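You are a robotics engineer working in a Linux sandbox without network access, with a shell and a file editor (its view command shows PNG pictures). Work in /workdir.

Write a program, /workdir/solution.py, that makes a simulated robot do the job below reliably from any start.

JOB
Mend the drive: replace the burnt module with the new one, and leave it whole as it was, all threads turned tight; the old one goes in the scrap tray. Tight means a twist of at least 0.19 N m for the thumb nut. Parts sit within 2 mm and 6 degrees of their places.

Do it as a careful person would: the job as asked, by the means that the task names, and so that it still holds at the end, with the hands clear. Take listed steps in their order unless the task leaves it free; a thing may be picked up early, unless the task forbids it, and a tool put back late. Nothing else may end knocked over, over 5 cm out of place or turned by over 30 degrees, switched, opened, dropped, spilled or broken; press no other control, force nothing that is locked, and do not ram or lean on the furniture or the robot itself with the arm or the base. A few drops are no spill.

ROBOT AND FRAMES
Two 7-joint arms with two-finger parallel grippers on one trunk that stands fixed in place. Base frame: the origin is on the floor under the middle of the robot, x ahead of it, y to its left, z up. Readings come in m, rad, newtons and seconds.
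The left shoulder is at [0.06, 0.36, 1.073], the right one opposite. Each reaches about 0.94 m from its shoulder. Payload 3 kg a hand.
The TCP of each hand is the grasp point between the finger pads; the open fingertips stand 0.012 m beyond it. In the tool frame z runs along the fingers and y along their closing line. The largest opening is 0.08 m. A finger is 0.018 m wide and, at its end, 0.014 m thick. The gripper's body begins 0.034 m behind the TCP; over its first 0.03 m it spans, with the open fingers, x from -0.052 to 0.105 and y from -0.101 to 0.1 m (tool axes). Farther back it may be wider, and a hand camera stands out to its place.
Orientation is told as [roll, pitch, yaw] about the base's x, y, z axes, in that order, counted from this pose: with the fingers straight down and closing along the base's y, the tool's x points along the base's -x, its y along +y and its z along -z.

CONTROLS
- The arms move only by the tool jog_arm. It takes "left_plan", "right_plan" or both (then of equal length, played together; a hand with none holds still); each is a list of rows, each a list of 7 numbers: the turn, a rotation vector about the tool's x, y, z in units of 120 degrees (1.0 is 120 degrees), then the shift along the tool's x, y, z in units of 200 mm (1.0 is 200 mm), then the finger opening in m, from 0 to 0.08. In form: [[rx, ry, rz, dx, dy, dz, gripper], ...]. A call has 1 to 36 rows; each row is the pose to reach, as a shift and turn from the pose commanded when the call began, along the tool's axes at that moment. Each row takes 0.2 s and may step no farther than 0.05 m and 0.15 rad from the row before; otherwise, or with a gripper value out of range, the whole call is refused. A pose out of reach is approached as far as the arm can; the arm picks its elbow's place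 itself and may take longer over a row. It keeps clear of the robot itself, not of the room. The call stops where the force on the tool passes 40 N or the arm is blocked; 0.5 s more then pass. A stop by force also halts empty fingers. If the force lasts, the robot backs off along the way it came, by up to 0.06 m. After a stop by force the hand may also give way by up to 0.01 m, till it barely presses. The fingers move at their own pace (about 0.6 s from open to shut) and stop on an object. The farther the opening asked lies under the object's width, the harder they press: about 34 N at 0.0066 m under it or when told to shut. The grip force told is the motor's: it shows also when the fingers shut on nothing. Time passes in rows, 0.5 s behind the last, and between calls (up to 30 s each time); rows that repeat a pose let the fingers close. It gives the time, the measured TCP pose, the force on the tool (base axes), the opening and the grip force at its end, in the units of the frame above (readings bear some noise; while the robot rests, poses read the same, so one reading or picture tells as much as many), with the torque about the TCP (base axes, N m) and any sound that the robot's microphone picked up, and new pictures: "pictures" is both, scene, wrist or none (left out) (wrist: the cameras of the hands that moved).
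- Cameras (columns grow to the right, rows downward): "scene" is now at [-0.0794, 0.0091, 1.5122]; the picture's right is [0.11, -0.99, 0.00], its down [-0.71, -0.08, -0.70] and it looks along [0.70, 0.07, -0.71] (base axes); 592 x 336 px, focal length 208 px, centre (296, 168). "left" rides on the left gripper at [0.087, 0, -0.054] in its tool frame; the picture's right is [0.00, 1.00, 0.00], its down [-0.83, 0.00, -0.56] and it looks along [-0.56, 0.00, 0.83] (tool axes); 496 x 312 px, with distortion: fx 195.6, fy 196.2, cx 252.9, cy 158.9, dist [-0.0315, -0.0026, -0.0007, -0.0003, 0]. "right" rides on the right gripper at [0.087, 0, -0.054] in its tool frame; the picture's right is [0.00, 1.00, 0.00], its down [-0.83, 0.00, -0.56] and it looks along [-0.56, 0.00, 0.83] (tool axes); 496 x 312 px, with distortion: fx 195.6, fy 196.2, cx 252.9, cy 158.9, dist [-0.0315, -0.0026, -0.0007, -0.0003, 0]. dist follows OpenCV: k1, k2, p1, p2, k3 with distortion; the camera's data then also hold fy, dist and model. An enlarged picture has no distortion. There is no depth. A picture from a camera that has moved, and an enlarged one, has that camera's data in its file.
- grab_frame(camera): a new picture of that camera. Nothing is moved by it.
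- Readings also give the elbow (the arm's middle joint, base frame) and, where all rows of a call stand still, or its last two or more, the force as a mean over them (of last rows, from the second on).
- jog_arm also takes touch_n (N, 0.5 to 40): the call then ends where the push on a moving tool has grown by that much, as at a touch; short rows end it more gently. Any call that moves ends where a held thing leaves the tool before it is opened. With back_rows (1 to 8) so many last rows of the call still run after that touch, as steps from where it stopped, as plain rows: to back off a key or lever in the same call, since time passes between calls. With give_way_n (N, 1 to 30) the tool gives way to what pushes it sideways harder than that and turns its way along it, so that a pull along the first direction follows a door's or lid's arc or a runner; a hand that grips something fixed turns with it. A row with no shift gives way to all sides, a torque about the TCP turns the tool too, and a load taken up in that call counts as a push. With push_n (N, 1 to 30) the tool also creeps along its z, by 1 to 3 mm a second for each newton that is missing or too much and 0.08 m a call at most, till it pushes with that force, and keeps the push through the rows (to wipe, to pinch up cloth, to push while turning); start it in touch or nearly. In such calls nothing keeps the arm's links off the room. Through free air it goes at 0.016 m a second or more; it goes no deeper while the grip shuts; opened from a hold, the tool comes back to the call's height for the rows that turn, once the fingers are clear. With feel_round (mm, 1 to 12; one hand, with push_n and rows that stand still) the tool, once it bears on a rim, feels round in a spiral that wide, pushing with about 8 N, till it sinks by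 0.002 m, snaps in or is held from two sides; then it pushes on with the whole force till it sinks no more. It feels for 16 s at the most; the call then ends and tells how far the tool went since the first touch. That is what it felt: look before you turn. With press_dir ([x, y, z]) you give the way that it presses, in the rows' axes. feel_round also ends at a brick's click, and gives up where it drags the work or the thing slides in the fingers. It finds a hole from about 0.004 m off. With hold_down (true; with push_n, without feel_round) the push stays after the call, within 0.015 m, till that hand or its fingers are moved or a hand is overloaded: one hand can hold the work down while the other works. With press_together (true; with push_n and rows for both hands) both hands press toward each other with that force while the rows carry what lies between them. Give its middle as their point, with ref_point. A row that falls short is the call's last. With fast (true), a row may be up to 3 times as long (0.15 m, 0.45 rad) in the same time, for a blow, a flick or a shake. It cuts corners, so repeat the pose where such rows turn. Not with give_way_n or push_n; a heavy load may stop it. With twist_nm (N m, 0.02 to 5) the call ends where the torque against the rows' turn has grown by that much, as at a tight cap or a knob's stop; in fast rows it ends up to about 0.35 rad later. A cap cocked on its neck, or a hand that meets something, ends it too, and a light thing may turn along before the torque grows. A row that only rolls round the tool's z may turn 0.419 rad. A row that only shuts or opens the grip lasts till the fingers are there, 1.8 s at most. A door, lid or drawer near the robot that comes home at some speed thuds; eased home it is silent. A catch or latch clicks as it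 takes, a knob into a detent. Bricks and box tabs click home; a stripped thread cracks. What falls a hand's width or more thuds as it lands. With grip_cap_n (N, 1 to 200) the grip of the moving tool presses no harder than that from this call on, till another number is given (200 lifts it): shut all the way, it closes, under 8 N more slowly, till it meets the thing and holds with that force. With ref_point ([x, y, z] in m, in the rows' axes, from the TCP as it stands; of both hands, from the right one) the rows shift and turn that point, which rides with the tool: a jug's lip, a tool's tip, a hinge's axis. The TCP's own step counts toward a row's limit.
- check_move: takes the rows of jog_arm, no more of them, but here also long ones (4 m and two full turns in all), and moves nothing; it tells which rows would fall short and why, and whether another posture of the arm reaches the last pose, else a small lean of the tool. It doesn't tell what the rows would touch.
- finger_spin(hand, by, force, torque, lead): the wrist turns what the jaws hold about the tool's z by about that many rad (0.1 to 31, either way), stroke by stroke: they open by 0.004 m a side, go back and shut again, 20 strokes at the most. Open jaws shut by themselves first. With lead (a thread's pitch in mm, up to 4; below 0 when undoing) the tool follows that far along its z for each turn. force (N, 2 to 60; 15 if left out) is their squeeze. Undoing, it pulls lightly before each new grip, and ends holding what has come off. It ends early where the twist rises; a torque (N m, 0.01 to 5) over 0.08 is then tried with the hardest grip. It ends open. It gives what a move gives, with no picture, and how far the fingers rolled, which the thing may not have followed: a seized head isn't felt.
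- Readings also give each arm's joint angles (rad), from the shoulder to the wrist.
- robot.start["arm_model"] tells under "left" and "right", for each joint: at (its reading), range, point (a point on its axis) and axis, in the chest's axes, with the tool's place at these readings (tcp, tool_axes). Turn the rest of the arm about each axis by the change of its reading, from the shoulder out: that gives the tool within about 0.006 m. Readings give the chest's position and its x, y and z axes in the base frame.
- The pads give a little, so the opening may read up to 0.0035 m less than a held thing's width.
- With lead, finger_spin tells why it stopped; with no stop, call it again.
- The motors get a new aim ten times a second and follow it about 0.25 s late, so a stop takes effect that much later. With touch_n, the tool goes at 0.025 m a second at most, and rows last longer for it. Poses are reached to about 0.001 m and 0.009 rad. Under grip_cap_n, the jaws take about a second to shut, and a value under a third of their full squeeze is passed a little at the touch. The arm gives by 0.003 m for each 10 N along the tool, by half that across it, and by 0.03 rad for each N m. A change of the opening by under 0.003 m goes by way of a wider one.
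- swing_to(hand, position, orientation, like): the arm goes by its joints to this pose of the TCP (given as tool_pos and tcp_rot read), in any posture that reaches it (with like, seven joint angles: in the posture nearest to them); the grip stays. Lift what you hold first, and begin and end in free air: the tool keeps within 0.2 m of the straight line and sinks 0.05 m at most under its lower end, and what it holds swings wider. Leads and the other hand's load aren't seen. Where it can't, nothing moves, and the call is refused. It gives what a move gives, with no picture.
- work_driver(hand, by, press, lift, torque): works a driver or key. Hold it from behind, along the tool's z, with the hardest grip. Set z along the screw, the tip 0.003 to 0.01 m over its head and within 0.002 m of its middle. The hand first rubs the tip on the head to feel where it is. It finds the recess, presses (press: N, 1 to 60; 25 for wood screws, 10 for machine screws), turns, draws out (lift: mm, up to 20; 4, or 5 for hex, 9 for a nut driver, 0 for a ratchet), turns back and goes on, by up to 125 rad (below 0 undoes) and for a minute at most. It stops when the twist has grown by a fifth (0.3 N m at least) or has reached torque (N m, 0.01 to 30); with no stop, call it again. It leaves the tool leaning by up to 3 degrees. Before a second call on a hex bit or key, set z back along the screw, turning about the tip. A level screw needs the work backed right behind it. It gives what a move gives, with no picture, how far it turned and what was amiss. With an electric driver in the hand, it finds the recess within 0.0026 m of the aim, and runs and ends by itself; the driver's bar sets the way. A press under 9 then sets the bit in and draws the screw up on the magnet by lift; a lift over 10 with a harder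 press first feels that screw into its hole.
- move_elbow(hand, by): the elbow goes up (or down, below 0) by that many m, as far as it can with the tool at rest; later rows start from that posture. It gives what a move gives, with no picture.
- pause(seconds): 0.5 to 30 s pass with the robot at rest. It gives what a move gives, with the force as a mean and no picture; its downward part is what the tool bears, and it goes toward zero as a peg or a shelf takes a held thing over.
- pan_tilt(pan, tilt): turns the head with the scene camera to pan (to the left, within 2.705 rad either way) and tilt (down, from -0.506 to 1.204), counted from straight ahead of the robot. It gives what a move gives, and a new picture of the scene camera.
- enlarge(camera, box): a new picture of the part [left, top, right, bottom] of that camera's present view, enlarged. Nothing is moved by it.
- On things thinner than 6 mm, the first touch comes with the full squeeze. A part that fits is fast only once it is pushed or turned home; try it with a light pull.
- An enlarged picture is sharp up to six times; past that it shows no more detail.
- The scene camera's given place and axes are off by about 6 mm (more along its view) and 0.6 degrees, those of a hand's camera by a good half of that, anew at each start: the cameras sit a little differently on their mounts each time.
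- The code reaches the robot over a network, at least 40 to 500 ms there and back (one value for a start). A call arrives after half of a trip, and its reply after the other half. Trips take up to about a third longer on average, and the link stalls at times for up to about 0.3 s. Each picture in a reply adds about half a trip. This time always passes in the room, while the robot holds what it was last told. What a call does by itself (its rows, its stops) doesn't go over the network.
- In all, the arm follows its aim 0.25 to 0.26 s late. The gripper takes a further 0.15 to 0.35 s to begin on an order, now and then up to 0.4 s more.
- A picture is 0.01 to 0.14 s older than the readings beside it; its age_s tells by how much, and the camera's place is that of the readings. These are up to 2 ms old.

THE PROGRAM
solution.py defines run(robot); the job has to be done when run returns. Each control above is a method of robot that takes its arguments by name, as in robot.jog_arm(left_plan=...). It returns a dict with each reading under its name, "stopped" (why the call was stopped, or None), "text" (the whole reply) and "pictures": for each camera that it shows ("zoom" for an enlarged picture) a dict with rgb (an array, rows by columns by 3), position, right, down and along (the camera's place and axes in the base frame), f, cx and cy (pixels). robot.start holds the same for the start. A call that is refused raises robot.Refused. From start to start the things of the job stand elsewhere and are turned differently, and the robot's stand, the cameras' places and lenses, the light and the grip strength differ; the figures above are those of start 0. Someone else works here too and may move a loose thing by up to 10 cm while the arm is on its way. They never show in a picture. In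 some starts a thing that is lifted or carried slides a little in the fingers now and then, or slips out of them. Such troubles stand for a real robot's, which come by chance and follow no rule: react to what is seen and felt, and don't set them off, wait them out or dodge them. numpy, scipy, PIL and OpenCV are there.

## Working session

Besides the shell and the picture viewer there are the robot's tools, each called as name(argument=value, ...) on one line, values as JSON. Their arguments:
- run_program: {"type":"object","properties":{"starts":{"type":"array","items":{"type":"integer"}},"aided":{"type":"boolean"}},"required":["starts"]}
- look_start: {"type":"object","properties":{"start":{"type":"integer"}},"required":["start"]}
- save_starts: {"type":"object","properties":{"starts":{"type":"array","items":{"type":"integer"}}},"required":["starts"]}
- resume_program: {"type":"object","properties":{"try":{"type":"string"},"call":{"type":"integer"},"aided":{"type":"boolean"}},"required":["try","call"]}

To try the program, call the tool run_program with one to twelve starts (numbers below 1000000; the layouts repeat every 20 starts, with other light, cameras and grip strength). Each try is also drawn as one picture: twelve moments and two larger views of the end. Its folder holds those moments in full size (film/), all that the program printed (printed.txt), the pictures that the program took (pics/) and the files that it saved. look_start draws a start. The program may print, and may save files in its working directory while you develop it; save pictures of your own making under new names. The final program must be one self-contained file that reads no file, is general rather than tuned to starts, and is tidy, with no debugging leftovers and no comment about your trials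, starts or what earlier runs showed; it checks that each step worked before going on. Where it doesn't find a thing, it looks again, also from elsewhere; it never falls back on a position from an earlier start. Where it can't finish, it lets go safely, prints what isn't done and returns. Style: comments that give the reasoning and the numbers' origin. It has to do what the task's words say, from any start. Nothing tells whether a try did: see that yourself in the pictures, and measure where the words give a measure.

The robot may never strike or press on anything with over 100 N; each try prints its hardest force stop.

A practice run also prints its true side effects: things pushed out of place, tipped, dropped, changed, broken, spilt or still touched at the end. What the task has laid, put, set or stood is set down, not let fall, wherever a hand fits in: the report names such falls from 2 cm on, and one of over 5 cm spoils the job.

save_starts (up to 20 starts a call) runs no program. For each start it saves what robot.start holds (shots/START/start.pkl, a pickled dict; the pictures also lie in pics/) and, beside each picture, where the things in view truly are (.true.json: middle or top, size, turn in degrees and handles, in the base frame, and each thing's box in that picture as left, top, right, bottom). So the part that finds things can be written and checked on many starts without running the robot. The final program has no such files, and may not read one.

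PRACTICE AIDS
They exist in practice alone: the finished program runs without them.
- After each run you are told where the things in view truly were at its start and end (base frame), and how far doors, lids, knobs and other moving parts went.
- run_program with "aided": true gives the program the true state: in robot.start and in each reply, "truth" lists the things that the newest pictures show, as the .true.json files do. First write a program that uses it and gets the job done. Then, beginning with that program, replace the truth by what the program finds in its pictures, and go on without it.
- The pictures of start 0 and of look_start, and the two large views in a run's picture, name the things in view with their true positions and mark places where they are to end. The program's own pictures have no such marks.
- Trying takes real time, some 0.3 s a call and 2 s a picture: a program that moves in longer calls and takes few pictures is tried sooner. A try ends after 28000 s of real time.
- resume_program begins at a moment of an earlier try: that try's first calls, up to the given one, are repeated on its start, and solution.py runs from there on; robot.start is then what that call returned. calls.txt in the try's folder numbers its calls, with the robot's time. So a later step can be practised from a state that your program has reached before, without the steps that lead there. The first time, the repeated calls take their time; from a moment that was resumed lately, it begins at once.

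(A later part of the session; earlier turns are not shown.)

```bash
cd /workdir; cat src/f_look.py
```

```text
# ---------------------------------------------------------------- knowing where things are

SEEN = 0.42  # true fits bear out over half of a thing's edges, chance fits a third at most
GLIMPSED = 0.3  # enough for a find from afar, which a closer look checks
CONFIRMED = 3.5  # evidence from three close pictures; a nut gives 6 or more, clutter 2
LEVEL = np.array([0, 0, 0.03, 2 * MM, 2 * MM, 0])  # freedom of a thing that stands on a known height
LOOSE = np.array([0.12, 0.12, 0.05, 3 * MM, 3 * MM, 4 * MM])  # of a thing that lies anyhow
PINCHED = np.array([0.005, 0.05, 0.005, 2 * MM, 0.4 * MM, 2 * MM])  # between the pads, in the tool's axes
MOUNT = np.array([0.006, 0.006, 0.006, 4 * MM, 4 * MM, 5 * MM])  # the hand camera's stated error
SPARE = 0.014  # height kept free under hand and load, which may slide some 5 mm in the fingers

# How a fallen part may be tipped, as (axis, angle): onto a face, or else propped on something.
LYING = [(0, 0), (0, 180), (0, 90), (90, 90)]
LEANING = [(axis, angle) for axis in (0, 90) for angle in range(18, 180, 18) if angle != 90]


class Scene:
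    """The things of the job, the looking for them, and moves that keep clear of them."""

    def __init__(self, robot):
        self.robot, self.hand, self.bench = robot, Hand(robot, "left"), Bench()
        self.lens = robot.start["pictures"]["left"]
        self.mount, self.balance, self.offsets = frame(), 1.0, []
        self.grasped = 0.0  # the fingers' gap when they took their load
        self.drive = Thing("drive", drive_shape(), (150, 110, 20), ("blue", "yellow"), symmetry=1)
        self.tray = Thing("scrap tray", tray_shape(), (110, 90, 25), ("red",))
        self.plate = Thing("spares plate", plate_shape(), (70, 60, 8), ("pink", "copper"))
        self.burnt, self.new = module("burnt module", ("dark",)), module("new module", ("copper",), ("pale",))
        self.burnt.is_scrap = True
        self.layers = [layer("heat sink", sink_shape(), 24, ("pale", "dark"), 34, 20),
                       layer("fan", fan_shape(), 15, ("dark", "red"), 58, 14.5),
                       layer("finger guard", guard_shape(), 10, ("yellow",), 73, 13.5)]
        self.nuts = [thumb_nut("first nut", 1), thumb_nut("second nut", -1)]
        self.supports = [self.drive, self.tray, self.plate]
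        self.parts = [self.burnt, self.new, *self.layers, *self.nuts]
        for part in (self.burnt, *self.layers, *self.nuts):
            part.carrier, part.local = self.drive, part.seat
        self.note_offset(self.lens)

    @property
    def held(self):
        return next((part for part in self.parts if part.carrier is self.hand), None)

    def group(self, thing):
        """The thing and what it carries."""
        return [thing] + [part for part in self.parts if part.carrier is thing]

    def bodies(self, but=()):
        """(shape, pose) of what stands on the bench and has been found."""
        return [(thing.shape, thing.pose) for thing in (*self.supports, *self.parts)
                if thing not in but and thing.carrier is not self.hand and not thing.lost
                and (thing.carrier or thing).local is not None]

    # ------------------------------------------------------------ pictures

    def note_offset(self, picture):
        """The camera's told pose is steadier than the tool's reading, so the tool's pose is taken from it."""
        told = Camera(picture, self.mount).told
        self.offsets.append(inv(self.hand.pose) @ told)
        mean = np.mean(self.offsets, 0)
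        self.offset = frame(mean[:3, 3], Rotation.from_matrix(mean[:3, :3]).as_matrix())
        self.hand.pose = told @ inv(self.offset)

    def look(self, points=None):
        """A picture of the hand's camera, enlarged round the points if any are given."""
        if points is None:
            picture = self.robot.grab_frame(camera="left")["pictures"]["left"]
        else:
            camera = Camera(self.lens, self.mount)
            camera.told = self.hand.pose @ self.offset
            pixels = np.clip(camera.project(points), 0, camera.size)
            half = camera.size / 2 * np.clip((np.ptp(pixels, axis=0) / camera.size).max(), 0.25, 1)
            middle = np.clip((pixels.min(0) + pixels.max(0)) / 2, half, camera.size - half)
            box = [int(round(side)) for side in (*(middle - half), *(middle + half))]
            picture = self.robot.enlarge(camera="left", box=box)["pictures"]["zoom"]
        self.note_offset(picture)
        view = View(picture, self.mount, self.balance)
        view.hand = [(fingers_shape(self.hand.gap), self.hand.pose)]
        if self.held:
            view.hand.append((self.held.shape, self.held.pose))
        return view

    def look_at(self, thing, margin=0.012):
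        around = grid([-margin, margin], [-margin, margin], [-margin / 2, margin / 2])
        points = np.vstack([hull for member in self.group(thing) for hull in member.shape.hulls(member.pose)])
        return self.look((points[:, None] + around).reshape(-1, 3))

    # ------------------------------------------------------------ fitting

    def match(self, views, thing, poses, shifts, step, freedom, axes=None, keep=3):
        """The best fit of the thing near any of the poses and shifts."""
        parts = [(member.shape, frame() if member is thing else member.local) for member in self.group(thing)]
        for view in views:
            view.others = self.bodies(but=self.group(thing))
        fits = [refine(views, parts, pose, freedom, axes, slack=max(0.6 * step, 1.5 * MM))
                for pose in poses[:1] + scan(views, parts, poses, shifts, step, keep)]
        fits = [fit._replace(share=fit.share * max(self.colour_share(view, thing, fit.pose) for view in views))
                for fit in fits]
        return max(fits, key=evidence)

    @staticmethod
    def colour_share(view, thing, pose):
        """1 if the thing's colours cover a good part of it. Glare and mirrored mat may take the rest."""
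        points = carry(pose, (thing.filling(thing.size[1] / 8) - UP * thing.size[2]) * (0.8, 0.8, 0.5) + UP * thing.size[2])
        points = points[view.shows(points)]
        if len(points) < 10:
            return 0.0
        return min(1.0, sample(view.coloured(*thing.colours), view.project(points)[None]).mean() / 0.25)

    @staticmethod
    def turned_as_before(thing, pose):
        """Of the poses that look alike, the one nearest to how the thing stood (or to the base's axes)."""
        before = frame() if thing.local is None else thing.pose
        count = thing.symmetry or 360
        return min((pose @ turn(UP * 2 * np.pi * k / count) for k in range(count)), key=lambda p: apart(p, before)[1])

    def spot(self, thing, view=None):
        """Measure a thing that stands within some 10 mm of where it is expected. False if it doesn't."""
        view = view or self.look_at(thing)
        step = 2 * MM
        swings = spread(8 * DEG, min(4 * DEG, 2 * step / thing.size[0])) if thing.symmetry else [0]
        poses = [standing(thing.pose[:3, 3], yaw) @ frame(axes=thing.pose[:3, :3]) for yaw in sorted(swings, key=abs)]
        freedom = LEVEL * (1, 1, 0, 1, 1, 1) if not thing.symmetry and tilt_of(thing.pose) < DEG else LEVEL
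        fit = self.match([view], thing, poses, grid(spread(0.01, step), spread(0.01, step), [0]), step, freedom)
        if fit.share < SEEN:
            return False
        thing.put(fit.pose, thing.carrier)
        if len(self.group(thing)) > 1:  # what it carries has some play, so its own edges have the last word
            view.others = self.bodies(but=[thing])
            own = refine([view], [(thing.shape, frame())], fit.pose, LEVEL, slack=0.6 * MM)
            thing.put(own.pose if own.share else fit.pose)
        return True

    def nut_height(self, nut, view):
        """How high over its seat the nut stands on its stud, or None if it isn't there."""
        seat = self.drive.pose @ nut.seat
        freedom = np.array([0.01, 0.01, 0, 0.2 * MM, 0.2 * MM, 2 * MM])
        fit = self.match([view], nut, [seat], grid([0], [0], np.arange(-2, 12) * MM), MM, freedom)
        if fit.share < SEEN:
            return None
        height = fit.pose[2, 3] - seat[2, 3]
        nut.put(standing(seat[:3, 3] + UP * height, yaw_of(nut.pose)), self.drive)
        return height

    def inspect_load(self):
        """Measure how the load sits in the fingers; it may have slid or swung about the closing line."""
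        thing = self.held
        view = self.look_at(thing)
        view.hand = view.hand[:1]
        for swing, slide in ((20 * DEG, 9 * MM), (60 * DEG, 15 * MM)):
            poses = [self.hand.pose @ turn((0, part, 0)) @ thing.local for part in sorted(spread(swing, 4 * DEG), key=abs)]
            shifts = grid(spread(slide, 1.5 * MM), [0], spread(slide, 1.5 * MM)) @ self.hand.pose[:3, :3].T
            fit = self.match([view], thing, poses, shifts, 1.5 * MM, PINCHED, self.hand.pose, keep=4)
            if fit.share >= SEEN:
                thing.put(fit.pose, self.hand)
                return True
        return False

    # ------------------------------------------------------------ searching

    def likely_places(self, view, thing, colours):
        """Where patches of the thing's colours and size lie, as points on whatever is under them."""
        unhidden, half = view.unhidden(self.bodies(but=self.supports + self.group(thing))), thing.size[2] / 2
        chart = self.bench.chart(view, view.coloured(*colours) * unhidden, half)
        chart *= self.bench.top & (self.bench.strangers == 0)
        side = thing.size[1] / self.bench.CELL
        patch = cv2.GaussianBlur(chart, (0, 0), side / 3) - cv2.GaussianBlur(chart, (0, 0), side)
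        rows, columns = np.nonzero((patch == cv2.dilate(patch, np.ones((int(side) | 1,) * 2))) & (patch > 0.06))
        relief = self.bench.relief(self.bodies(but=self.group(thing)) if thing in self.parts else [], 0)
        places = []
        for k in np.argsort(-patch[rows, columns])[:5]:
            low = self.bench.places[rows[k], columns[k]] + UP * half
            ray = low + np.outer(np.linspace(0.1, 0, 101) / (view.eye[2] - low[2]), view.eye - low)
            floor = self.bench.at(relief, ray)
            sunk = ray[:, 2] - half - floor
            hit = np.argmax((sunk < 1e-5) & (sunk > -2 * MM))  # a ray that runs into a wall goes on behind it
            places.append(np.array([*ray[hit, :2], floor[hit]]))
        return places

    @staticmethod
    def attitudes(thing, tips, step):
        """The thing on the origin, tipped in each of these ways and at all headings."""
        poses = []
        for tipped in (thing.laid(*tip) for tip in tips):
            sweep = 2 * np.pi / (thing.symmetry or 360) if abs(tipped[2, 2]) > 0.99 else 2 * np.pi
            poses += [turn(UP * yaw) @ tipped for yaw in np.arange(0, sweep, min(15 * DEG, 2.5 * step / thing.size[0]))]
        return poses

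    def search(self, view, thing, tips=LYING[:1]):
        """Fits of the thing at the likely places of the picture."""
        reach = 0.006 + thing.size[0] / 8
        step = reach / 6
        shifts, poses = grid(spread(reach, step), spread(reach, step), [0]), self.attitudes(thing, tips, step)
        return [self.match([view], thing, [frame(place) @ pose for pose in poses], shifts, step, LEVEL, keep=2 + len(tips))
                for place in self.likely_places(view, thing, thing.top_colours if len(tips) == 1 else thing.colours)]

    def notice(self, thing, view):
        """Update a thing's place from a wide picture, if that should show it."""
        if thing.local is not None and view.shows(thing.middle[None]).any() and not self.spot(thing, view):
            fit = max(self.search(view, thing), key=evidence, default=NO_FIT)
            if fit.share >= SEEN:
                thing.put(self.turned_as_before(thing, fit.pose))

    def seek(self, thing):
        """Find a thing that was moved or has fallen: from above its last place, then from round about."""
        last, is_part, checked = thing.pose, thing in self.parts, []
        if is_part:
            thing.lose()
        if thing is self.drive:  # its studs may now be anywhere round the hand
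            self.go(raised(self.hand.pose, max(0, BENCH + 0.2 - self.hand.pose[2, 3])), step=0.025)
        for ahead, aside, wrist in ((0, 0, -0.5), (0, 0, -2.6), (0, 0, 1.4), (-0.12, 0.15, -0.5), (-0.12, -0.15, -0.5),
                                    (0.1, 0.15, 0), (0.1, -0.15, -1)):
            heading = standing(last[:3, 3], bearing(last[:3, 3]) + wrist)
            self.travel(tool(within_reach([*carry(heading, (ahead - 0.03, aside, 0))[:2], BENCH + 0.2]), yaw_of(heading)))
            view = self.look()
            if is_part:  # these may have been moved as well, and the part may lie on one of them
                for support in self.supports:
                    self.notice(support, view)
            fits = self.search(view, thing, LYING if is_part else LYING[:1])
            if is_part and not ahead:  # most often it has dropped straight down, perhaps along the studs
                near = self.look(last[:3, 3] + grid([-0.06, 0.06], [-0.06, 0.06], [BENCH - last[2, 3], 0]))
                drops = grid(spread(9 * MM, 3 * MM), spread(9 * MM, 3 * MM), np.arange(BENCH - last[2, 3], 3 * MM, 3 * MM))
                fits += [self.match([near], thing, [last], drops, 3 * MM, LOOSE), *self.search(near, thing, LYING)]
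            fits = [fit for fit in fits if fit.share >= GLIMPSED]
            for fit in sorted(fits, key=lambda fit: -evidence(fit) / (0.2 + apart(fit.pose, last)[0]))[:3]:
                middle = carry(fit.pose, UP * thing.size[2] / 2)
                if all(length(middle - other) > 0.012 for other in checked):
                    checked.append(middle)
                    if self.confirm(thing, fit.pose):
                        return
        raise Trouble(f"the {thing.name} isn't found")

    def confirm(self, thing, pose):
        """Check a find from close by. For a part, pictures from three sides settle how it lies."""
        before = thing.pose
        thing.put(self.turned_as_before(thing, pose))
        if thing not in self.parts:
            self.hover(thing, yaw_of(self.hand.pose))
            if self.spot(thing):
                return True
            thing.put(before)
            return False
        views = []
        for wrist in np.array([-2.1, 0, 2.1]) * (1 if self.hand.wrist < WRIST_MIDDLE else -1):
            self.hover(thing, bearing(thing.middle) + WRIST_MIDDLE + wrist)
            views.append(self.look_at(thing, 0.02))
        poses = [frame(thing.middle - carry(pose, UP * thing.size[2] / 2)) @ pose
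                 for pose in self.attitudes(thing, LYING + LEANING, 4 * MM)]
        shifts = grid(spread(0.012, 4 * MM), spread(0.012, 4 * MM), spread(0.008, 4 * MM))
        fit = self.match(views, thing, [thing.pose, *poses], shifts, 4 * MM, LOOSE, keep=12)
        if evidence(fit) < CONFIRMED or fit.share < SEEN or thing.shape.lowest(fit.pose) < BENCH - 3 * MM:
            thing.put(before)
            thing.lose()
            return False
        thing.put(self.turned_as_before(thing, fit.pose))
        return True

    # ------------------------------------------------------------ moving about

    def cloud(self, opening):
        """The hand and its load as points in the tool's frame."""
        if self.held:
            return np.vstack([hand_cloud(self.hand.gap), carry(self.held.local, self.held.filling(4 * MM))])
        return np.vstack([hand_cloud(opening), hand_cloud(self.hand.gap)])

    def check_load(self):
        thing = self.held
        if thing and self.hand.gap < self.grasped - 0.006:
            thing.lose()
            raise Trouble(f"the {thing.name} slipped out of the fingers")

    def go(self, *path, **options):
        """A move through free air."""
        stopped = self.hand.move(*path, **options)
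        self.check_load()
        if stopped:
            raise Trouble(f"the arm was stopped: {stopped}")

    def touch(self, target, force, step=2 * MM):
        """A slow move that ends at a touch. Returns how far it fell short."""
        self.hand.move(target, step=step, touch_n=force)
        self.check_load()
        return self.hand.pose[2, 3] - target[2, 3]

    def settle(self, target):
        """The joints stick, so a move ends up to some mm off; small moves take that out."""
        for _ in range(3):
            self.go(target, step=0.01)
            distance, angle = apart(self.hand.pose, target)
            if distance < 0.7 * MM and angle < 0.008:
                return
        if distance > 3 * MM or angle > 0.03:
            raise Trouble("the hand doesn't get to its place")

    def travel(self, target, opening=None):
        """Go there as low as is safe, so that a load that slips has no long fall."""
        self.hand.straighten()
        cloud = self.cloud(self.hand.opening if opening is None else opening)
        relief = np.maximum(self.bench.relief(self.bodies(), 8 * MM), BENCH + 0.014)  # the tray may have been moved
        poses = [self.hand.pose, *self.hand.way([target], 0.008, 0.07)]
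        lowest = np.array([pose[2, 3] - self.bench.headroom(relief, carry(pose, cloud)) + SPARE for pose in poses])
        lowest[1:-1] = np.maximum(lowest[1:-1], np.maximum(lowest[:-2], lowest[2:]))  # the arm cuts corners
        lowest[[0, -1]] = np.maximum(lowest[[0, -1]], (poses[0][2, 3], target[2, 3]))
        corners = [0]  # of a string drawn taut over these heights
        while corners[-1] < len(poses) - 1:
            slopes = (lowest[corners[-1] + 1:] - lowest[corners[-1]]) / np.arange(1, len(poses) - corners[-1])
            corners.append(len(poses) - 1 - int(np.argmax(np.round(slopes[::-1], 5))))
        path = [raised(poses[k], lowest[k] - poses[k][2, 3]) for k in corners] + [target]
        path = [pose for last, pose in zip(poses[:1] + path, path) if pose is target or max(apart(last, pose)) > 1e-3]
        self.go(*path, opening=opening, step=0.025 if self.held else 0.04)

    def hover(self, thing, yaw, opening=WIDE):
        """Stand over the thing where the camera sees all of it between the fingers."""
        top = max(member.shape.highest(member.pose) for member in self.group(thing.carrier or thing))
        place = within_reach([*thing.middle[:2], top + 0.05])
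        wrist = np.clip(wrap(yaw - bearing(place) - WRIST_MIDDLE), -WRIST_PLAY - 0.3, WRIST_PLAY + 0.3)
        pose = tool(place, bearing(place) + WRIST_MIDDLE + wrist)
        relief = self.bench.relief(self.bodies(), 8 * MM)
        room = self.bench.headroom(relief, carry(pose, self.cloud(opening)))
        self.travel(raised(pose, max(0, SPARE - room)), None if self.held else opening)

    def is_free(self, pose, opening, margin=MM):
        """Whether the open hand can come straight down to the pose, with that much to spare."""
        points, sky = carry(pose, hand_cloud(opening)), pose[:3, 3] + 10 * UP
        return (self.bench.headroom(BENCH + self.bench.strangers, points) > MM
                and not any(shape.hides(place, points, sky, margin).any() for shape, place in self.bodies()))

    def awkwardness(self, pose, cloud, relief):
        """A cost, about in m of extra way, for a tool pose that is cramped, far out or much turned."""
        return (30 * max(0, -self.bench.headroom(relief, carry(pose, cloud)))
                + 30 * max(0, stretch_of(pose) - REACH)
                + 2 * max(0, abs(wrist_of(pose) - WRIST_MIDDLE) - WRIST_PLAY - 0.2)
                + 0.02 * abs(wrist_of(pose) - self.hand.wrist))
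```

```bash
cd /workdir; cat lg.sh; cat dev/hook.py; cat dev/inject.py; grep -n "Trying again" -B6 -A3 runs/038_start39/printed.txt | cut -c1-220 | head -120
```

```text
#!/bin/bash
# lg.sh RUN FROM TO : compact log between two call numbers
awk -v a=${2:-0} -v b=${3:-99999} '{n=substr($2,2)+0; if(n>=a && n<=b) print}' runs/$1/log.txt | grep -v -e "> travel" -e "> spot" -e "> inspect" -e "> nut_h" -e "> release" -e "< spot True" | sed -E 's/ +/ /g; s/ cpu [0-9.]+//; s/STOP stopped in row ([0-9]+) \(left hand\): the force on the tool chan/TOUCH\1/; s/\[ /[/g; s/ \]/]/g; s/^ //' | cut -c1-190


# ================================================================ DEV HOOK
import builtins, time as _time, pickle as _pickle, traceback as _tb
_log = open('log.txt', 'w'); _S = dict(t=0.0, n=0, truth={}, depth=0, pic=0); _cases = open('cases.pkl', 'wb')
def L(*a): builtins.print('%6.1f #%d' % (_S['t'], _S['n']), '  ' * _S['depth'] + ' '.join(str(x) for x in a), file=_log, flush=True)
def print(*a): L('PRINT', *a); builtins.print(*a)
def _p(pose): return '(%.1f %.1f %.1f y%.1f t%.1f)' % (*(pose[:3, 3] * 1e3), yaw_of(pose) / DEG, tilt_of(pose) / DEG)
_NAMES = {'drive': 'motor drive', 'heat sink': 'drive heat sink', 'fan': 'drive fan', 'first nut': 'thumb nut', 'second nut': 'thumb nut'}
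def _truth(thing, pose):
    T = _S['truth'].get(_NAMES.get(thing.name, thing.name))
    mid = carry(pose, UP * (0.047 if thing.name == 'drive' else thing.size[2] / 2))
    return mid, (min(T, key=lambda t: length(mid - t['centre'])) if T else None)
def _err(thing, pose):
    mid, t = _truth(thing, pose)
    if not t: return ''
    return 'ERR %s y%.1f tilt %s' % (np.round((mid - t['centre']) * 1e3, 1), wrap(yaw_of(pose) - t['yaw'] * DEG, 2 * np.pi / (thing.symmetry or 8)) / DEG, t['tilt'])
class _Robot:
    def __init__(s, robot): s._r = robot; s.start = robot.start; s.Refused = robot.Refused
    def __getattr__(s, name):
        def call(**kw):
            r = getattr(s._r, name)(**kw); _S['n'] += 1; _S['t'] = r.get('time_s', _S['t']); _S['last'] = r
            if r.get('truth') and r.get('pictures'):
                T = r['truth']; T = T['things'] if isinstance(T, dict) else T; _S['truth'] = {}
                for t in T:
                    if 'centre' in t: _S['truth'].setdefault(t['name'], []).append(t)
            if name == 'move_elbow': L('ELBOW', r['left_joint angles'])
            if name == 'jog_arm' and 'left_plan' in kw:
                q = kw['left_plan']; snd = [l for l in r['text'].split('\n') if 'sound' in l or 'hear' in l]
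                L('jog n%d' % len(q), 'rz%.2f' % (q[-1][2] * 120 * DEG), 'd', np.round(np.array(q[-1][3:6]) * 200, 1), 'g%.1f' % (q[-1][6] * 1e3), {k: np.round(v, 4).tolist() for k, v in kw.items() if k != 'left_plan'} or '',
                  '->', np.round(np.array(r['left_tool_pos']) * 1e3, 1), 'j7 %.2f' % r['left_joint angles'][6], 'gap %.1f' % (r['left_finger_gap'] * 1e3), 'F', r['left_ft_force'], 'Tz', r['left_torque'][2], ('STOP ' + r['stopped'][:70]) if r['stopped'] else '', snd or '')
            return r
        return call
def _draw(views, bodies, name):
    ims = []
    for view in views:
        k = 1.5 if len(views) == 1 else 1
        im = cv2.resize(np.uint8(np.clip(view.rgb * 255, 0, 255))[:, :, ::-1], None, fx=k, fy=k, interpolation=cv2.INTER_CUBIC)
        P, T, _ = view.edges(bodies)
        if len(P) > 2:
            o, f = view.nearest_edges(P, view.normals(P, T), 0.3 * MM)
            for (u, v), w in zip((view.project(P) + 0.5) * k - 0.5, f):
                cv2.circle(im, (int(u * 16), int(v * 16)), 12, (0, 255, 0) if w > 0.4 else (255, 0, 255), -1, cv2.LINE_AA, 4)
        ims.append(cv2.resize(im, ims[0].shape[1::-1]) if ims else im)
    cv2.imwrite(name + '.jpg', np.hstack(ims), [cv2.IMWRITE_JPEG_QUALITY, 88])
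def _wrap(cls, name):
    f = getattr(cls, name)
    def g(self, *a, **k):
        L('>', name, *[x.name for x in a if isinstance(x, Thing)]); _S['depth'] += 1; t = _time.process_time()
        try: r = f(self, *a, **k)
        except Trouble as e:
            if not getattr(e, 'told', 0): L('!! TROUBLE', e)
            e.told = 1; raise
        finally: _S['depth'] -= 1
        if name in ('spot', 'nut_height', 'straddle', 'confirm'): L('<', name, r, *[_p(x.pose) + ' ' + _err(x, x.pose) for x in a if isinstance(x, Thing)])
        if name == 'loose_grip':
            P = a[0].pose @ r[0]; L('< loose', _p(P), 'lean %.0f' % (np.arcsin(-P[2, 0]) / DEG), 'w %.1f' % (r[1] * 1e3), 'rest %.2f' % a[0].rest(r[0])[0], 'cpu %.1f' % (_time.process_time() - t))
        if name == 'inspect_load':
            d = min((inv(g) @ inv(self.held.local) for g in self.held.grips), key=lambda d: length(rotvec_of(d)))
            L('< held', r, self.held.name, 'tool off grip', np.round(d[:3, 3] * 1e3, 1), np.round(rotvec_of(d) / DEG, 1), _err(self.held, self.held.pose))
        if name in ('screw_on', 'start_nut'): L('< turns', round(self.turns[a[0]], 3))
        if name == 'calibrate': L('< mount', np.round(self.mount[:3, 3] * 1e3, 1), np.round(rotvec_of(self.mount) / DEG, 2), _p(self.drive.pose), _err(self.drive, self.drive.pose))
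        if name in ('get_bearings', 'set_aside', 'unscrew', 'scrap', 'fit', 'screw_on'):
            _pickle.dump(_state(self), open('state_%d.pkl' % _S['n'], 'wb'))
        return r
    setattr(cls, name, g)
def _things(job): return [job.drive, job.tray, job.plate, *job.parts]
def _poses(job):
    things = _things(job); who = lambda c: None if c is None else 'hand' if c is job.hand else things.index(c)
    return [(who(t.carrier), t.local, t.lost) for t in things]
def _state(job):
    return dict(mount=job.mount, balance=job.balance, offsets=job.offsets, grasped=job.grasped, opening=job.hand.opening, lens={k: v for k, v in job.lens.items()},
                things=_poses(job), mat=job.bench.mat, top=job.bench.top, strangers=job.bench.strangers, dragged=job.dragged, turns=list(job.turns.values()))
def _restore(robot, path):
    s = _pickle.load(open(path, 'rb')); robot.start = dict(robot.start); robot.start['pictures'] = {'left': s['lens']}
    job = Job(robot); job.hand.read(robot.start)
    job.mount, job.balance, job.offsets, job.grasped, job.hand.opening = (s[k] for k in ('mount', 'balance', 'offsets', 'grasped', 'opening'))
    mean = np.mean(job.offsets, 0); job.offset = frame(mean[:3, 3], Rotation.from_matrix(mean[:3, :3]).as_matrix())
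    job.bench.mat, job.bench.top, job.bench.strangers = s['mat'], s['top'], s['strangers']; job.dragged = s.get('dragged', np.zeros(3)); job.turns = dict(zip(job.nuts, s.get('turns', (0, 0))))
    for t, (c, local, lost) in zip(_things(job), s['things']):
        t.carrier, t.local, t.lost = None if c is None else job.hand if c == 'hand' else _things(job)[c], local, lost
    return job
for _n in ('survey calibrate get_bearings spot nut_height inspect_load seek confirm pick take loose_grip lift release set_down park scrap fit line_up check_seated '
           'slide_drive straddle unscrew start_nut screw_on tighten wring recover set_aside finish withdraw travel').split(): _wrap(Job, _n)
_vinit = View.__init__
def _vi(self, picture, *a, **k):
    _vinit(self, picture, *a, **k); self.meta = {k: v for k, v in picture.items() if k != 'rgb'}; self.call = _S['n']
View.__init__ = _vi
_match = Scene.match
def _m(self, views, thing, *a, **k):
    t = _time.process_time(); fit = _match(self, views, thing, *a, **k); _S['pic'] += 1
    name = 'm%03d_%d_%s' % (_S['pic'], _S['n'], thing.name.replace(' ', '_'))
    L('match', name, '%.2f n%d e%.1f' % (fit.share, min(fit.count, 9999), max(evidence(fit), -9)), _p(fit.pose), _err(thing, fit.pose), 'cpu %.1f' % (_time.process_time() - t))
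    if fit.share > 0.25 or len(views) > 1: _draw(views, placed([(m.shape, frame() if m is thing else m.local) for m in self.group(thing)], fit.pose), name)
    _pickle.dump(dict(name=name, views=[(v.call, v.meta, v.mount, len(v.hand), v.hand[0][1] if v.hand else None, v.hand[0][0].solids if v.hand else None) for v in views], balance=self.balance,
                      hand=self.hand.pose, things=_poses(self), thing=_things(self).index(thing), a=[np.float32(x) if np.ndim(x) else x for x in a], k=k, fit=tuple(fit), truth=_truth(thing, fit.pose)[1]), _cases); _cases.flush()
    return fit
Scene.match = _m
_run = run
def run(robot):
    try: _run(_Robot(robot))
    except Exception: L(_tb.format_exc()); builtins.print('CRASH', _tb.format_exc()[-600:])


# ---- practice only: let go of the load now and then, and put beliefs off as if things had been moved
_PLANS = [dict(drop={'first nut': (0.5, 1), 'second nut': (0.3, 2), 'fan': (0.3, 1)}, move=['new module', 'scrap tray']),
          dict(drop={'finger guard': (0.3, 2), 'heat sink': (0.3, 2)}, move=['first nut', 'fan'])]
_rng = None; _drops = {}; _plan = None
def _init(self):
    global _rng, _plan
    if _rng is None:
        _rng = np.random.default_rng(int(abs(self.lens['position'][1]) * 1e4) + 1); _plan = _PLANS[_rng.integers(len(_PLANS))]; L('PLAN', _plan)
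_go = Scene.go
def _go2(self, *path, **options):
    _init(self); t = self.held; D = _plan['drop']
    if t and t.name in D and _drops.get(t.name, 0) < D[t.name][1] and apart(self.hand.pose, path[-1])[0] > 0.008 and _rng.random() < D[t.name][0]:
        _drops[t.name] = _drops.get(t.name, 0) + 1
        poses = self.hand.way(path, 0.005, 0.05); k = _rng.integers(len(poses) // 3, len(poses))
        self.hand.move(*poses[k % 4:k + 1:4], step=0.03)
        L('INJECT drop', t.name, _p(t.pose)); self.hand.grip(self.hand.gap + 0.004); self.hand.move(raised(self.hand.pose, 0.012), step=0.004); self.hand.gap = 0.0
        self.check_load()
    return _go(self, *path, **options)
Scene.go = _go2
def _shift(self, t):
    _init(self)
    if t.name in _plan['move'] and t.carrier is None and not t.lost:
        _plan['move'].remove(t.name); a = _rng.uniform(0, 6.28); d = _rng.uniform(0.03, 0.1)
        t.put(frame((d * np.cos(a), d * np.sin(a), 0)) @ t.pose @ turn(UP * _rng.uniform(-0.3, 0.3))); L('INJECT move', t.name, round(d, 3), _p(t.pose))
_pick = Job.pick
def _pick2(self, thing, *a):
    _shift(self, thing); _pick(self, thing, *a)
    if thing is self.burnt: _shift(self, self.tray)
    if thing.name == 'fan' and a: _shift(self, self.drive)
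Job.pick = _pick2
1:Trying again, as the burnt module can't be laid in the tray from this grip.
2:Trying again, as the heat sink slipped out of the fingers.
3:Trying again, as the arm was stopped: the pose is out of reach.
4:Trying again, as the arm was stopped: the pose is out of reach.
5-The drive is mended, both nuts are tight and the burnt module lies in the scrap tray.
```

```bash
cd /workdir; grep -n "TROUBLE" runs/038_start39/log.txt | cut -c1-200; ls runs/038_start39 | grep state
```

```text
306: 412.9 #166   !! TROUBLE the burnt module can't be laid in the tray from this grip
437: 517.7 #229     !! TROUBLE the heat sink slipped out of the fingers
549: 716.0 #277       !! TROUBLE the arm was stopped: the pose is out of reach
558: 720.0 #280       !! TROUBLE the arm was stopped: the pose is out of reach
state_108.pkl
state_12.pkl
state_124.pkl
state_139.pkl
state_155.pkl
state_191.pkl
state_215.pkl
state_307.pkl
state_334.pkl
state_365.pkl
state_429.pkl
state_485.pkl
state_58.pkl
```

```bash
cd /workdir; ./lg.sh 038_start39 155 192 | head -70; echo ......; ./lg.sh 038_start39 268 290 | head -50
```

```text
395.8 #155 jog n4 rz0.00 d [-0.1 0.1 -30.] g60.8 -> [568.5 -148.7 789.6] j7 0.42 gap 60.6 F [-0.3, 0.3, -0.3] Tz 0.03 
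395.8 #155 > scrap burnt module
395.8 #155 > pick burnt module
398.5 #156 jog n9 rz0.78 d [-72.8 280. -93.] g80.0 -> [755. 71.2 881.9] j7 -0.73 gap 79.7 F [0.3, -0.2, -0.4] Tz -0.01 
398.5 #157 match m044_157_drive 0.61 n1124 e13.8 (755.1 71.9 740.0 y-160.4 t0.0) ERR [0.1 -0.1 0.] y-0.4 tilt 0
398.5 #157 match m045_157_burnt_module 0.56 n214 e5.3 (754.9 71.9 760.0 y-160.4 t0.0) ERR [-0.1 -0.1 0.] y-0.4 tilt 0
398.5 #157 > take burnt module
401.9 #158 jog n5 rz-0.00 d [48.6 0.1 78.8] g50.0 -> [738.9 118.9 803.5] j7 -0.95 gap 49.4 F [-0.1, 0.2, 0.2] Tz 0.0 
403.4 #159 jog n3 rz-0.01 d [-23.7 -0.6 18.2] g50.0 -> [748. 90.3 793.3] j7 -0.90 gap 49.4 F [0.3, -0.4, -0.1] Tz 0.04 
404.5 #160 jog n1 rz0.00 d [2. 0.3 -0.3] g50.0 -> [747.8 93.2 793.4] j7 -0.91 gap 49.4 F [0.4, -0.5, -0.2] Tz -0.01 
405.7 #161 jog n1 rz0.00 d [-0.6 -0.5 0.6] g50.0 -> [747.9 92.7 792.6] j7 -0.92 gap 49.4 F [0.7, 0.4, 0.7] Tz -0.01 
407.4 #162 jog n4 rz-0.00 d [0.2 -0.3 15.] g50.0 {'touch_n': 10} -> [748.7 88.1 778.4] j7 -0.90 gap 49.4 F [-0.3, -0.1, -0.5] Tz 0.01 
409.4 #163 jog n1 rz0.00 d [0. 0. 0.] g0.0 -> [748.7 88.5 778.2] j7 -0.90 gap 38.7 F [0.6, -0.6, -1.0] Tz 0.0 
409.4 #163 > lift
411.1 #164 jog n4 rz-0.00 d [-4.9 0. -16.3] g0.0 {'touch_n': 8} -> [748.5 88.5 794.6] j7 -0.90 gap 38.7 F [0.4, 0.3, 0.1] Tz 0.01 
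412.9 #165 jog n5 rz0.00 d [57.2 0.5 -18.] g0.0 -> [729. 143.6 795.7] j7 -0.98 gap 38.7 F [0.0, -0.6, -0.8] Tz -0.02 
412.9 #166 match m046_166_burnt_module 0.74 n139 e6.4 (735.5 127.0 777.1 y-160.2 t0.3) ERR [0.5 -0. 0.1] y-0.2 tilt 0
412.9 #166 < held True burnt module tool off grip [0.5 -0.1 -0.2] [-0. -0.2 -0.] ERR [0.5 -0. 0.1] y-0.2 tilt 0
412.9 #166 !! TROUBLE the burnt module can't be laid in the tray from this grip
412.9 #166 PRINT Trying again, as the burnt module can't be laid in the tray from this grip.
412.9 #166 > recover
412.9 #166 > lift
415.5 #167 jog n4 rz0.00 d [-4.9 -0. -16.3] g0.0 {'touch_n': 8} -> [730.2 144.6 813.2] j7 -0.98 gap 38.7 F [-0.7, 0.4, -0.4] Tz -0.04 
415.5 #167 > park
418.2 #168 jog n8 rz-0.00 d [115. 117.7 3.6] g0.0 -> [803.7 286.1 777.6] j7 -1.21 gap 38.7 F [0.3, -0.2, -1.1] Tz -0.04 
418.2 #169 match m047_169_burnt_module 0.74 n139 e6.4 (809.9 269.5 759.1 y-160.3 t0.4) ERR [-0.1 0.4 0.1] y-0.3 tilt 0
418.2 #169 < held True burnt module tool off grip [0.6 -0.1 -0.2] [0. -0.3 -0.1] ERR [-0.1 0.4 0.1] y-0.3 tilt 0
418.2 #169 > set_down
422.3 #170 jog n12 rz-0.01 d [7.3 0.2 22.] g0.0 {'touch_n': 5} -> [802.8 287.4 758.3] j7 -1.22 gap 38.7 F [0.1, -0.4, -0.2] Tz 0.03 TOUCH12ged by as muc 
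424.1 #171 jog n1 rz0.00 d [0. 0. 0.] g49.7 -> [802.8 287.4 758.3] j7 -1.22 gap 49.9 F [0.6, 0.0, -0.4] Tz -0.02 
425.8 #172 jog n4 rz0.00 d [-9. 0.1 -28.6] g49.7 -> [803.6 287. 787.5] j7 -1.21 gap 49.9 F [-0.5, 0.6, -0.8] Tz 0.02 
425.8 #172 > scrap burnt module
425.8 #172 > pick burnt module
427.4 #173 jog n4 rz-0.00 d [-21.8 -0.5 -10.4] g80.0 -> [809.9 271.2 804.6] j7 -1.00 gap 79.6 F [-0.5, -0.4, -0.2] Tz 0.02 
427.4 #174 match m048_174_burnt_module 0.71 n185 e7.0 (809.2 270.1 740.0 y-160.3 t0.0) ERR [0.2 0.1 0.] y-0.3 tilt 0
427.4 #174 > take burnt module
429.9 #175 jog n4 rz0.01 d [17. -0.9 21.7] g54.0 -> [801.9 286.7 782.1] j7 -1.21 gap 53.8 F [1.0, -0.8, -0.5] Tz 0.01 
431.0 #176 jog n1 rz-0.00 d [2.2 1.3 8.8] g54.0 -> [803.6 286.3 774.2] j7 -1.22 gap 53.8 F [0.6, -0.2, 0.3] Tz -0.01 
432.1 #177 jog n1 rz-0.00 d [0.8 -0.2 1.] g54.0 -> [803.6 286.4 773.] j7 -1.21 gap 53.8 F [0.6, 0.3, 0.3] Tz -0.05 
433.2 #178 jog n1 rz0.00 d [0.4 -0.2 -0.1] g54.0 -> [803.3 286.6 773.1] j7 -1.22 gap 53.8 F [-0.9, 0.9, 0.5] Tz -0.03 
434.9 #179 jog n4 rz-0.00 d [4.5 0.1 14.1] g54.0 {'touch_n': 10} -> [803.4 286.8 758.1] j7 -1.21 gap 53.8 F [1.4, 0.3, -0.7] Tz 0.01 
436.8 #180 jog n1 rz0.00 d [0. 0. 0.] g0.0 -> [803.4 286.8 758.] j7 -1.21 gap 38.8 F [-0.2, 0.4, 1.0] Tz 0.04 
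436.8 #180 > lift
438.5 #181 jog n4 rz0.00 d [-4.9 0.1 -16.3] g0.0 {'touch_n': 8} -> [803.7 286.6 774.9] j7 -1.21 gap 38.8 F [0.2, -0.3, -0.5] Tz 0.03 
438.5 #182 match m049_182_burnt_module 0.75 n160 e7.0 (809.9 270.1 757.0 y-160.1 t0.4) ERR [-0.1 0. 0.] y0.9 tilt 0
438.5 #182 < held True burnt module tool off grip [0.5 -0.1 0.2] [-0.1 -0.3 -0.] ERR [-0.1 0. 0.] y0.9 tilt 0
444.5 #183 jog n21 rz-0.03 d [-324.9 -239.1 69.5] g0.0 -> [691.3 -106.3 802.5] j7 -0.56 gap 38.8 F [-0.3, -0.3, 0.2] Tz 0.0 
444.5 #184 match m050_184_scrap_tray 0.59 n242 e6.0 (700.6 -123.6 740.0 y21.7 t0.0) ERR [-0.4 0.4 0.5] y-0.3 tilt 0
444.5 #185 match m051_185_burnt_module 0.71 n158 e6.5 (698.0 -122.9 784.3 y-158.6 t0.3) ERR [0. 0.1 0.3] y0.4 tilt 0
444.5 #185 < held True burnt module tool off grip [0.6 -0.1 0.1] [-0.2 -0.3 -0.] ERR [0. 0.1 0.3] y0.4 tilt 0
444.5 #185 > set_down scrap tray
447.3 #186 jog n2 rz-0.00 d [6.2 2. 25.6] g0.0 -> [694. -106.7 775.4] j7 -0.55 gap 38.8 F [0.0, -0.3, -0.3] Tz 0.0 
450.1 #187 jog n9 rz0.00 d [5.3 -0.3 16.6] g0.0 {'touch_n': 5} -> [693.4 -106.8 762.] j7 -0.56 gap 38.8 F [0.4, 0.2, 0.6] Tz -0.07 TOUCH9ged by as much 
451.6 #188 jog n1 rz0.00 d [0. 0. 0.] g49.8 -> [692.9 -106.7 762.1] j7 -0.56 gap 50.0 F [0.0, -0.5, -0.4] Tz 0.0 
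453.3 #189 jog n4 rz0.00 d [-9.1 0.5 -28.5] g49.8 -> [692.7 -106.5 790.1] j7 -0.56 gap 50.0 F [0.1, 1.0, -0.2] Tz -0.01 
455.2 #190 jog n5 rz0.00 d [-6.8 -10.9 -23.4] g80.0 -> [683.2 -110. 815.9] j7 -0.46 gap 79.9 F [0.2, 0.0, -0.7] Tz 0.02 
455.2 #191 match m052_191_burnt_module 0.69 n195 e6.8 (701.0 -120.3 744.0 y-165.6 t0.0) ERR [0. -0.3 0.] y0.4 tilt 0
455.2 #191 > fit new module
455.2 #191 > pick new module
460.7 #192 jog n19 rz-2.07 d [71.4 -202.2 4.2] g80.0 -> [469.6 -119.6 811.4] j7 1.66 gap 79.9 F [0.3, -0.2, -0.7] Tz -0.03 
......
695.9 #268 jog n1 rz-0.00 d [-0.6 0.3 0.5] g64.0 -> [559.3 -210.2 791.5] j7 2.01 gap 63.8 F [0.4, -0.6, 0.3] Tz -0.01 
697.9 #269 jog n1 rz0.00 d [0. 0. 0.] g0.0 -> [559.4 -210.1 791.4] j7 2.01 gap 51.7 F [0.5, 0.5, 0.3] Tz -0.03 
697.9 #269 > lift
699.5 #270 jog n4 rz0.00 d [-8.5 -0.1 -14.7] g0.0 {'touch_n': 8} -> [559.2 -210.7 809.] j7 2.01 gap 51.7 F [0.6, -0.1, -0.1] Tz 0.01 
699.5 #271 match m088_271_heat_sink 0.62 n455 e9.1 (567.0 -200.7 782.6 y-161.7 t89.9) ERR [-0.4 -1.1 0.7] y56.3 tilt 90
699.5 #271 < held True heat sink tool off grip [0.1 -26.2 7.5] [-46.6 46.9 80.5] ERR [-0.4 -1.1 0.7] y56.3 tilt 90
699.5 #271 > park
706.1 #272 jog n22 rz-0.00 d [-8.3 -0.2 39.] g0.0 -> [575.7 -189.7 778.3] j7 1.15 gap 51.7 F [-0.6, 0.1, -0.5] Tz -0.01 
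706.1 #273 match m089_273_heat_sink 0.58 n452 e8.1 (560.9 -208.4 761.4 y141.7 t9.6) ERR [-0.3 0. 1.2] y-0.3 tilt 10
706.1 #273 < held True heat sink tool off grip [0. -26.3 7.3] [-46.3 46.5 80.5] ERR [-0.3 0. 1.2] y-0.3 tilt 10
706.1 #273 > set_down
710.3 #274 jog n11 rz-0.00 d [-16.1 -0.3 13.3] g0.0 {'touch_n': 5} -> [577. -189.6 762.5] j7 1.14 gap 51.7 F [0.4, 0.6, 0.0] Tz 0.0 TOUCH11ged by as muc 
712.2 #275 jog n1 rz0.00 d [0. 0. 0.] g62.7 -> [577.2 -188.8 762.5] j7 1.15 gap 62.7 F [0.6, 0.8, 0.3] Tz 0.06 
713.9 #276 jog n4 rz0.00 d [23.3 -0.2 -18.9] g62.7 -> [575.8 -190.3 792.] j7 1.16 gap 62.7 F [-0.5, -0.5, 0.4] Tz 0.02 
716.0 #277 jog n17 rz1.47 d [32.6 -0.2 4.6] g80.0 -> [569.2 -194. 799.8] j7 1.04 gap 79.8 F [-0.5, -0.6, 0.2] Tz -0.02 
716.0 #277 !! TROUBLE the arm was stopped: the pose is out of reach
716.0 #277 PRINT Trying again, as the arm was stopped: the pose is out of reach.
716.0 #277 > recover
717.0 #278 jog n1 rz0.00 d [0. 0. 0.] g80.0 -> [569.2 -194. 799.9] j7 1.04 gap 79.8 F [-0.2, 0.1, 0.3] Tz 0.0 
718.7 #279 jog n4 rz-0.00 d [16.2 -0.1 -25.2] g80.0 -> [569.2 -194.8 830.1] j7 1.05 gap 79.8 F [0.3, 0.7, -0.1] Tz -0.01 
718.7 #279 > fit heat sink
718.7 #279 > pick heat sink
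720.0 #280 jog n11 rz1.01 d [2.3 -11. 20.6] g80.0 -> [566.1 -195.2 827.3] j7 0.98 gap 79.8 F [-0.2, 0.1, -0.2] Tz -0.01 
720.0 #280 !! TROUBLE the arm was stopped: the pose is out of reach
720.0 #280 PRINT Trying again, as the arm was stopped: the pose is out of reach.
720.0 #280 > recover
721.0 #281 jog n1 rz0.00 d [0. 0. 0.] g80.0 -> [566.2 -195. 827.4] j7 0.98 gap 79.8 F [0.4, 0.5, 0.0] Tz 0.0 
722.7 #282 jog n4 rz0.00 d [14.5 -0.1 -26.3] g80.0 -> [566.9 -194.1 857.1] j7 0.99 gap 79.8 F [-0.2, -0.3, 0.6] Tz 0.02 
722.7 #282 > fit heat sink
722.7 #282 > pick heat sink
725.6 #283 jog n10 rz0.90 d [-12.5 -13.8 42.4] g80.0 -> [560.8 -210.3 814.3] j7 0.30 gap 79.8 F [-0.2, 0.0, -1.1] Tz -0.01 
725.6 #284 match m090_284_heat_sink 0.47 n415 e5.4 (559.0 -211.3 740.0 y141.2 t0.0) ERR [-0. 0.7 0.] y0.2 tilt 0
725.6 #284 > take heat sink
728.0 #285 jog n2 rz0.01 d [0.8 -2.1 21.5] g64.0 -> [558.9 -211.3 793.4] j7 0.30 gap 63.5 F [-0.3, -0.3, -0.3] Tz -0.05 
729.3 #286 jog n2 rz0.01 d [-0. 0. 10.4] g64.0 -> [558.1 -211.8 782.5] j7 0.30 gap 63.5 F [-0.4, -0.4, 0.2] Tz 0.02 
730.4 #287 jog n1 rz-0.00 d [-0.4 0.9 -0.5] g64.0 -> [559. -211.5 783.3] j7 0.30 gap 63.5 F [-0.3, 0.2, -0.4] Tz 0.02 
732.5 #288 jog n6 rz-0.00 d [0.2 0.2 23.3] g64.0 {'touch_n': 10} -> [559.9 -210.3 760.2] j7 0.30 gap 63.5 F [-0.2, 0.3, -0.8] Tz 0.01 
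733.6 #289 jog n1 rz-0.00 d [0.1 -1.4 0.2] g64.0 -> [558.9 -211.1 759.2] j7 0.30 gap 63.5 F [-0.1, 0.3, 0.3] Tz -0.02 
734.6 #290 jog n1 rz-0.00 d [-0.2 -0.1 -0.8] g64.0 -> [558.9 -212.5 760.3] j7 0.30 gap 63.5 F [-0.4, -0.6, -0.3] Tz 0.0 
```

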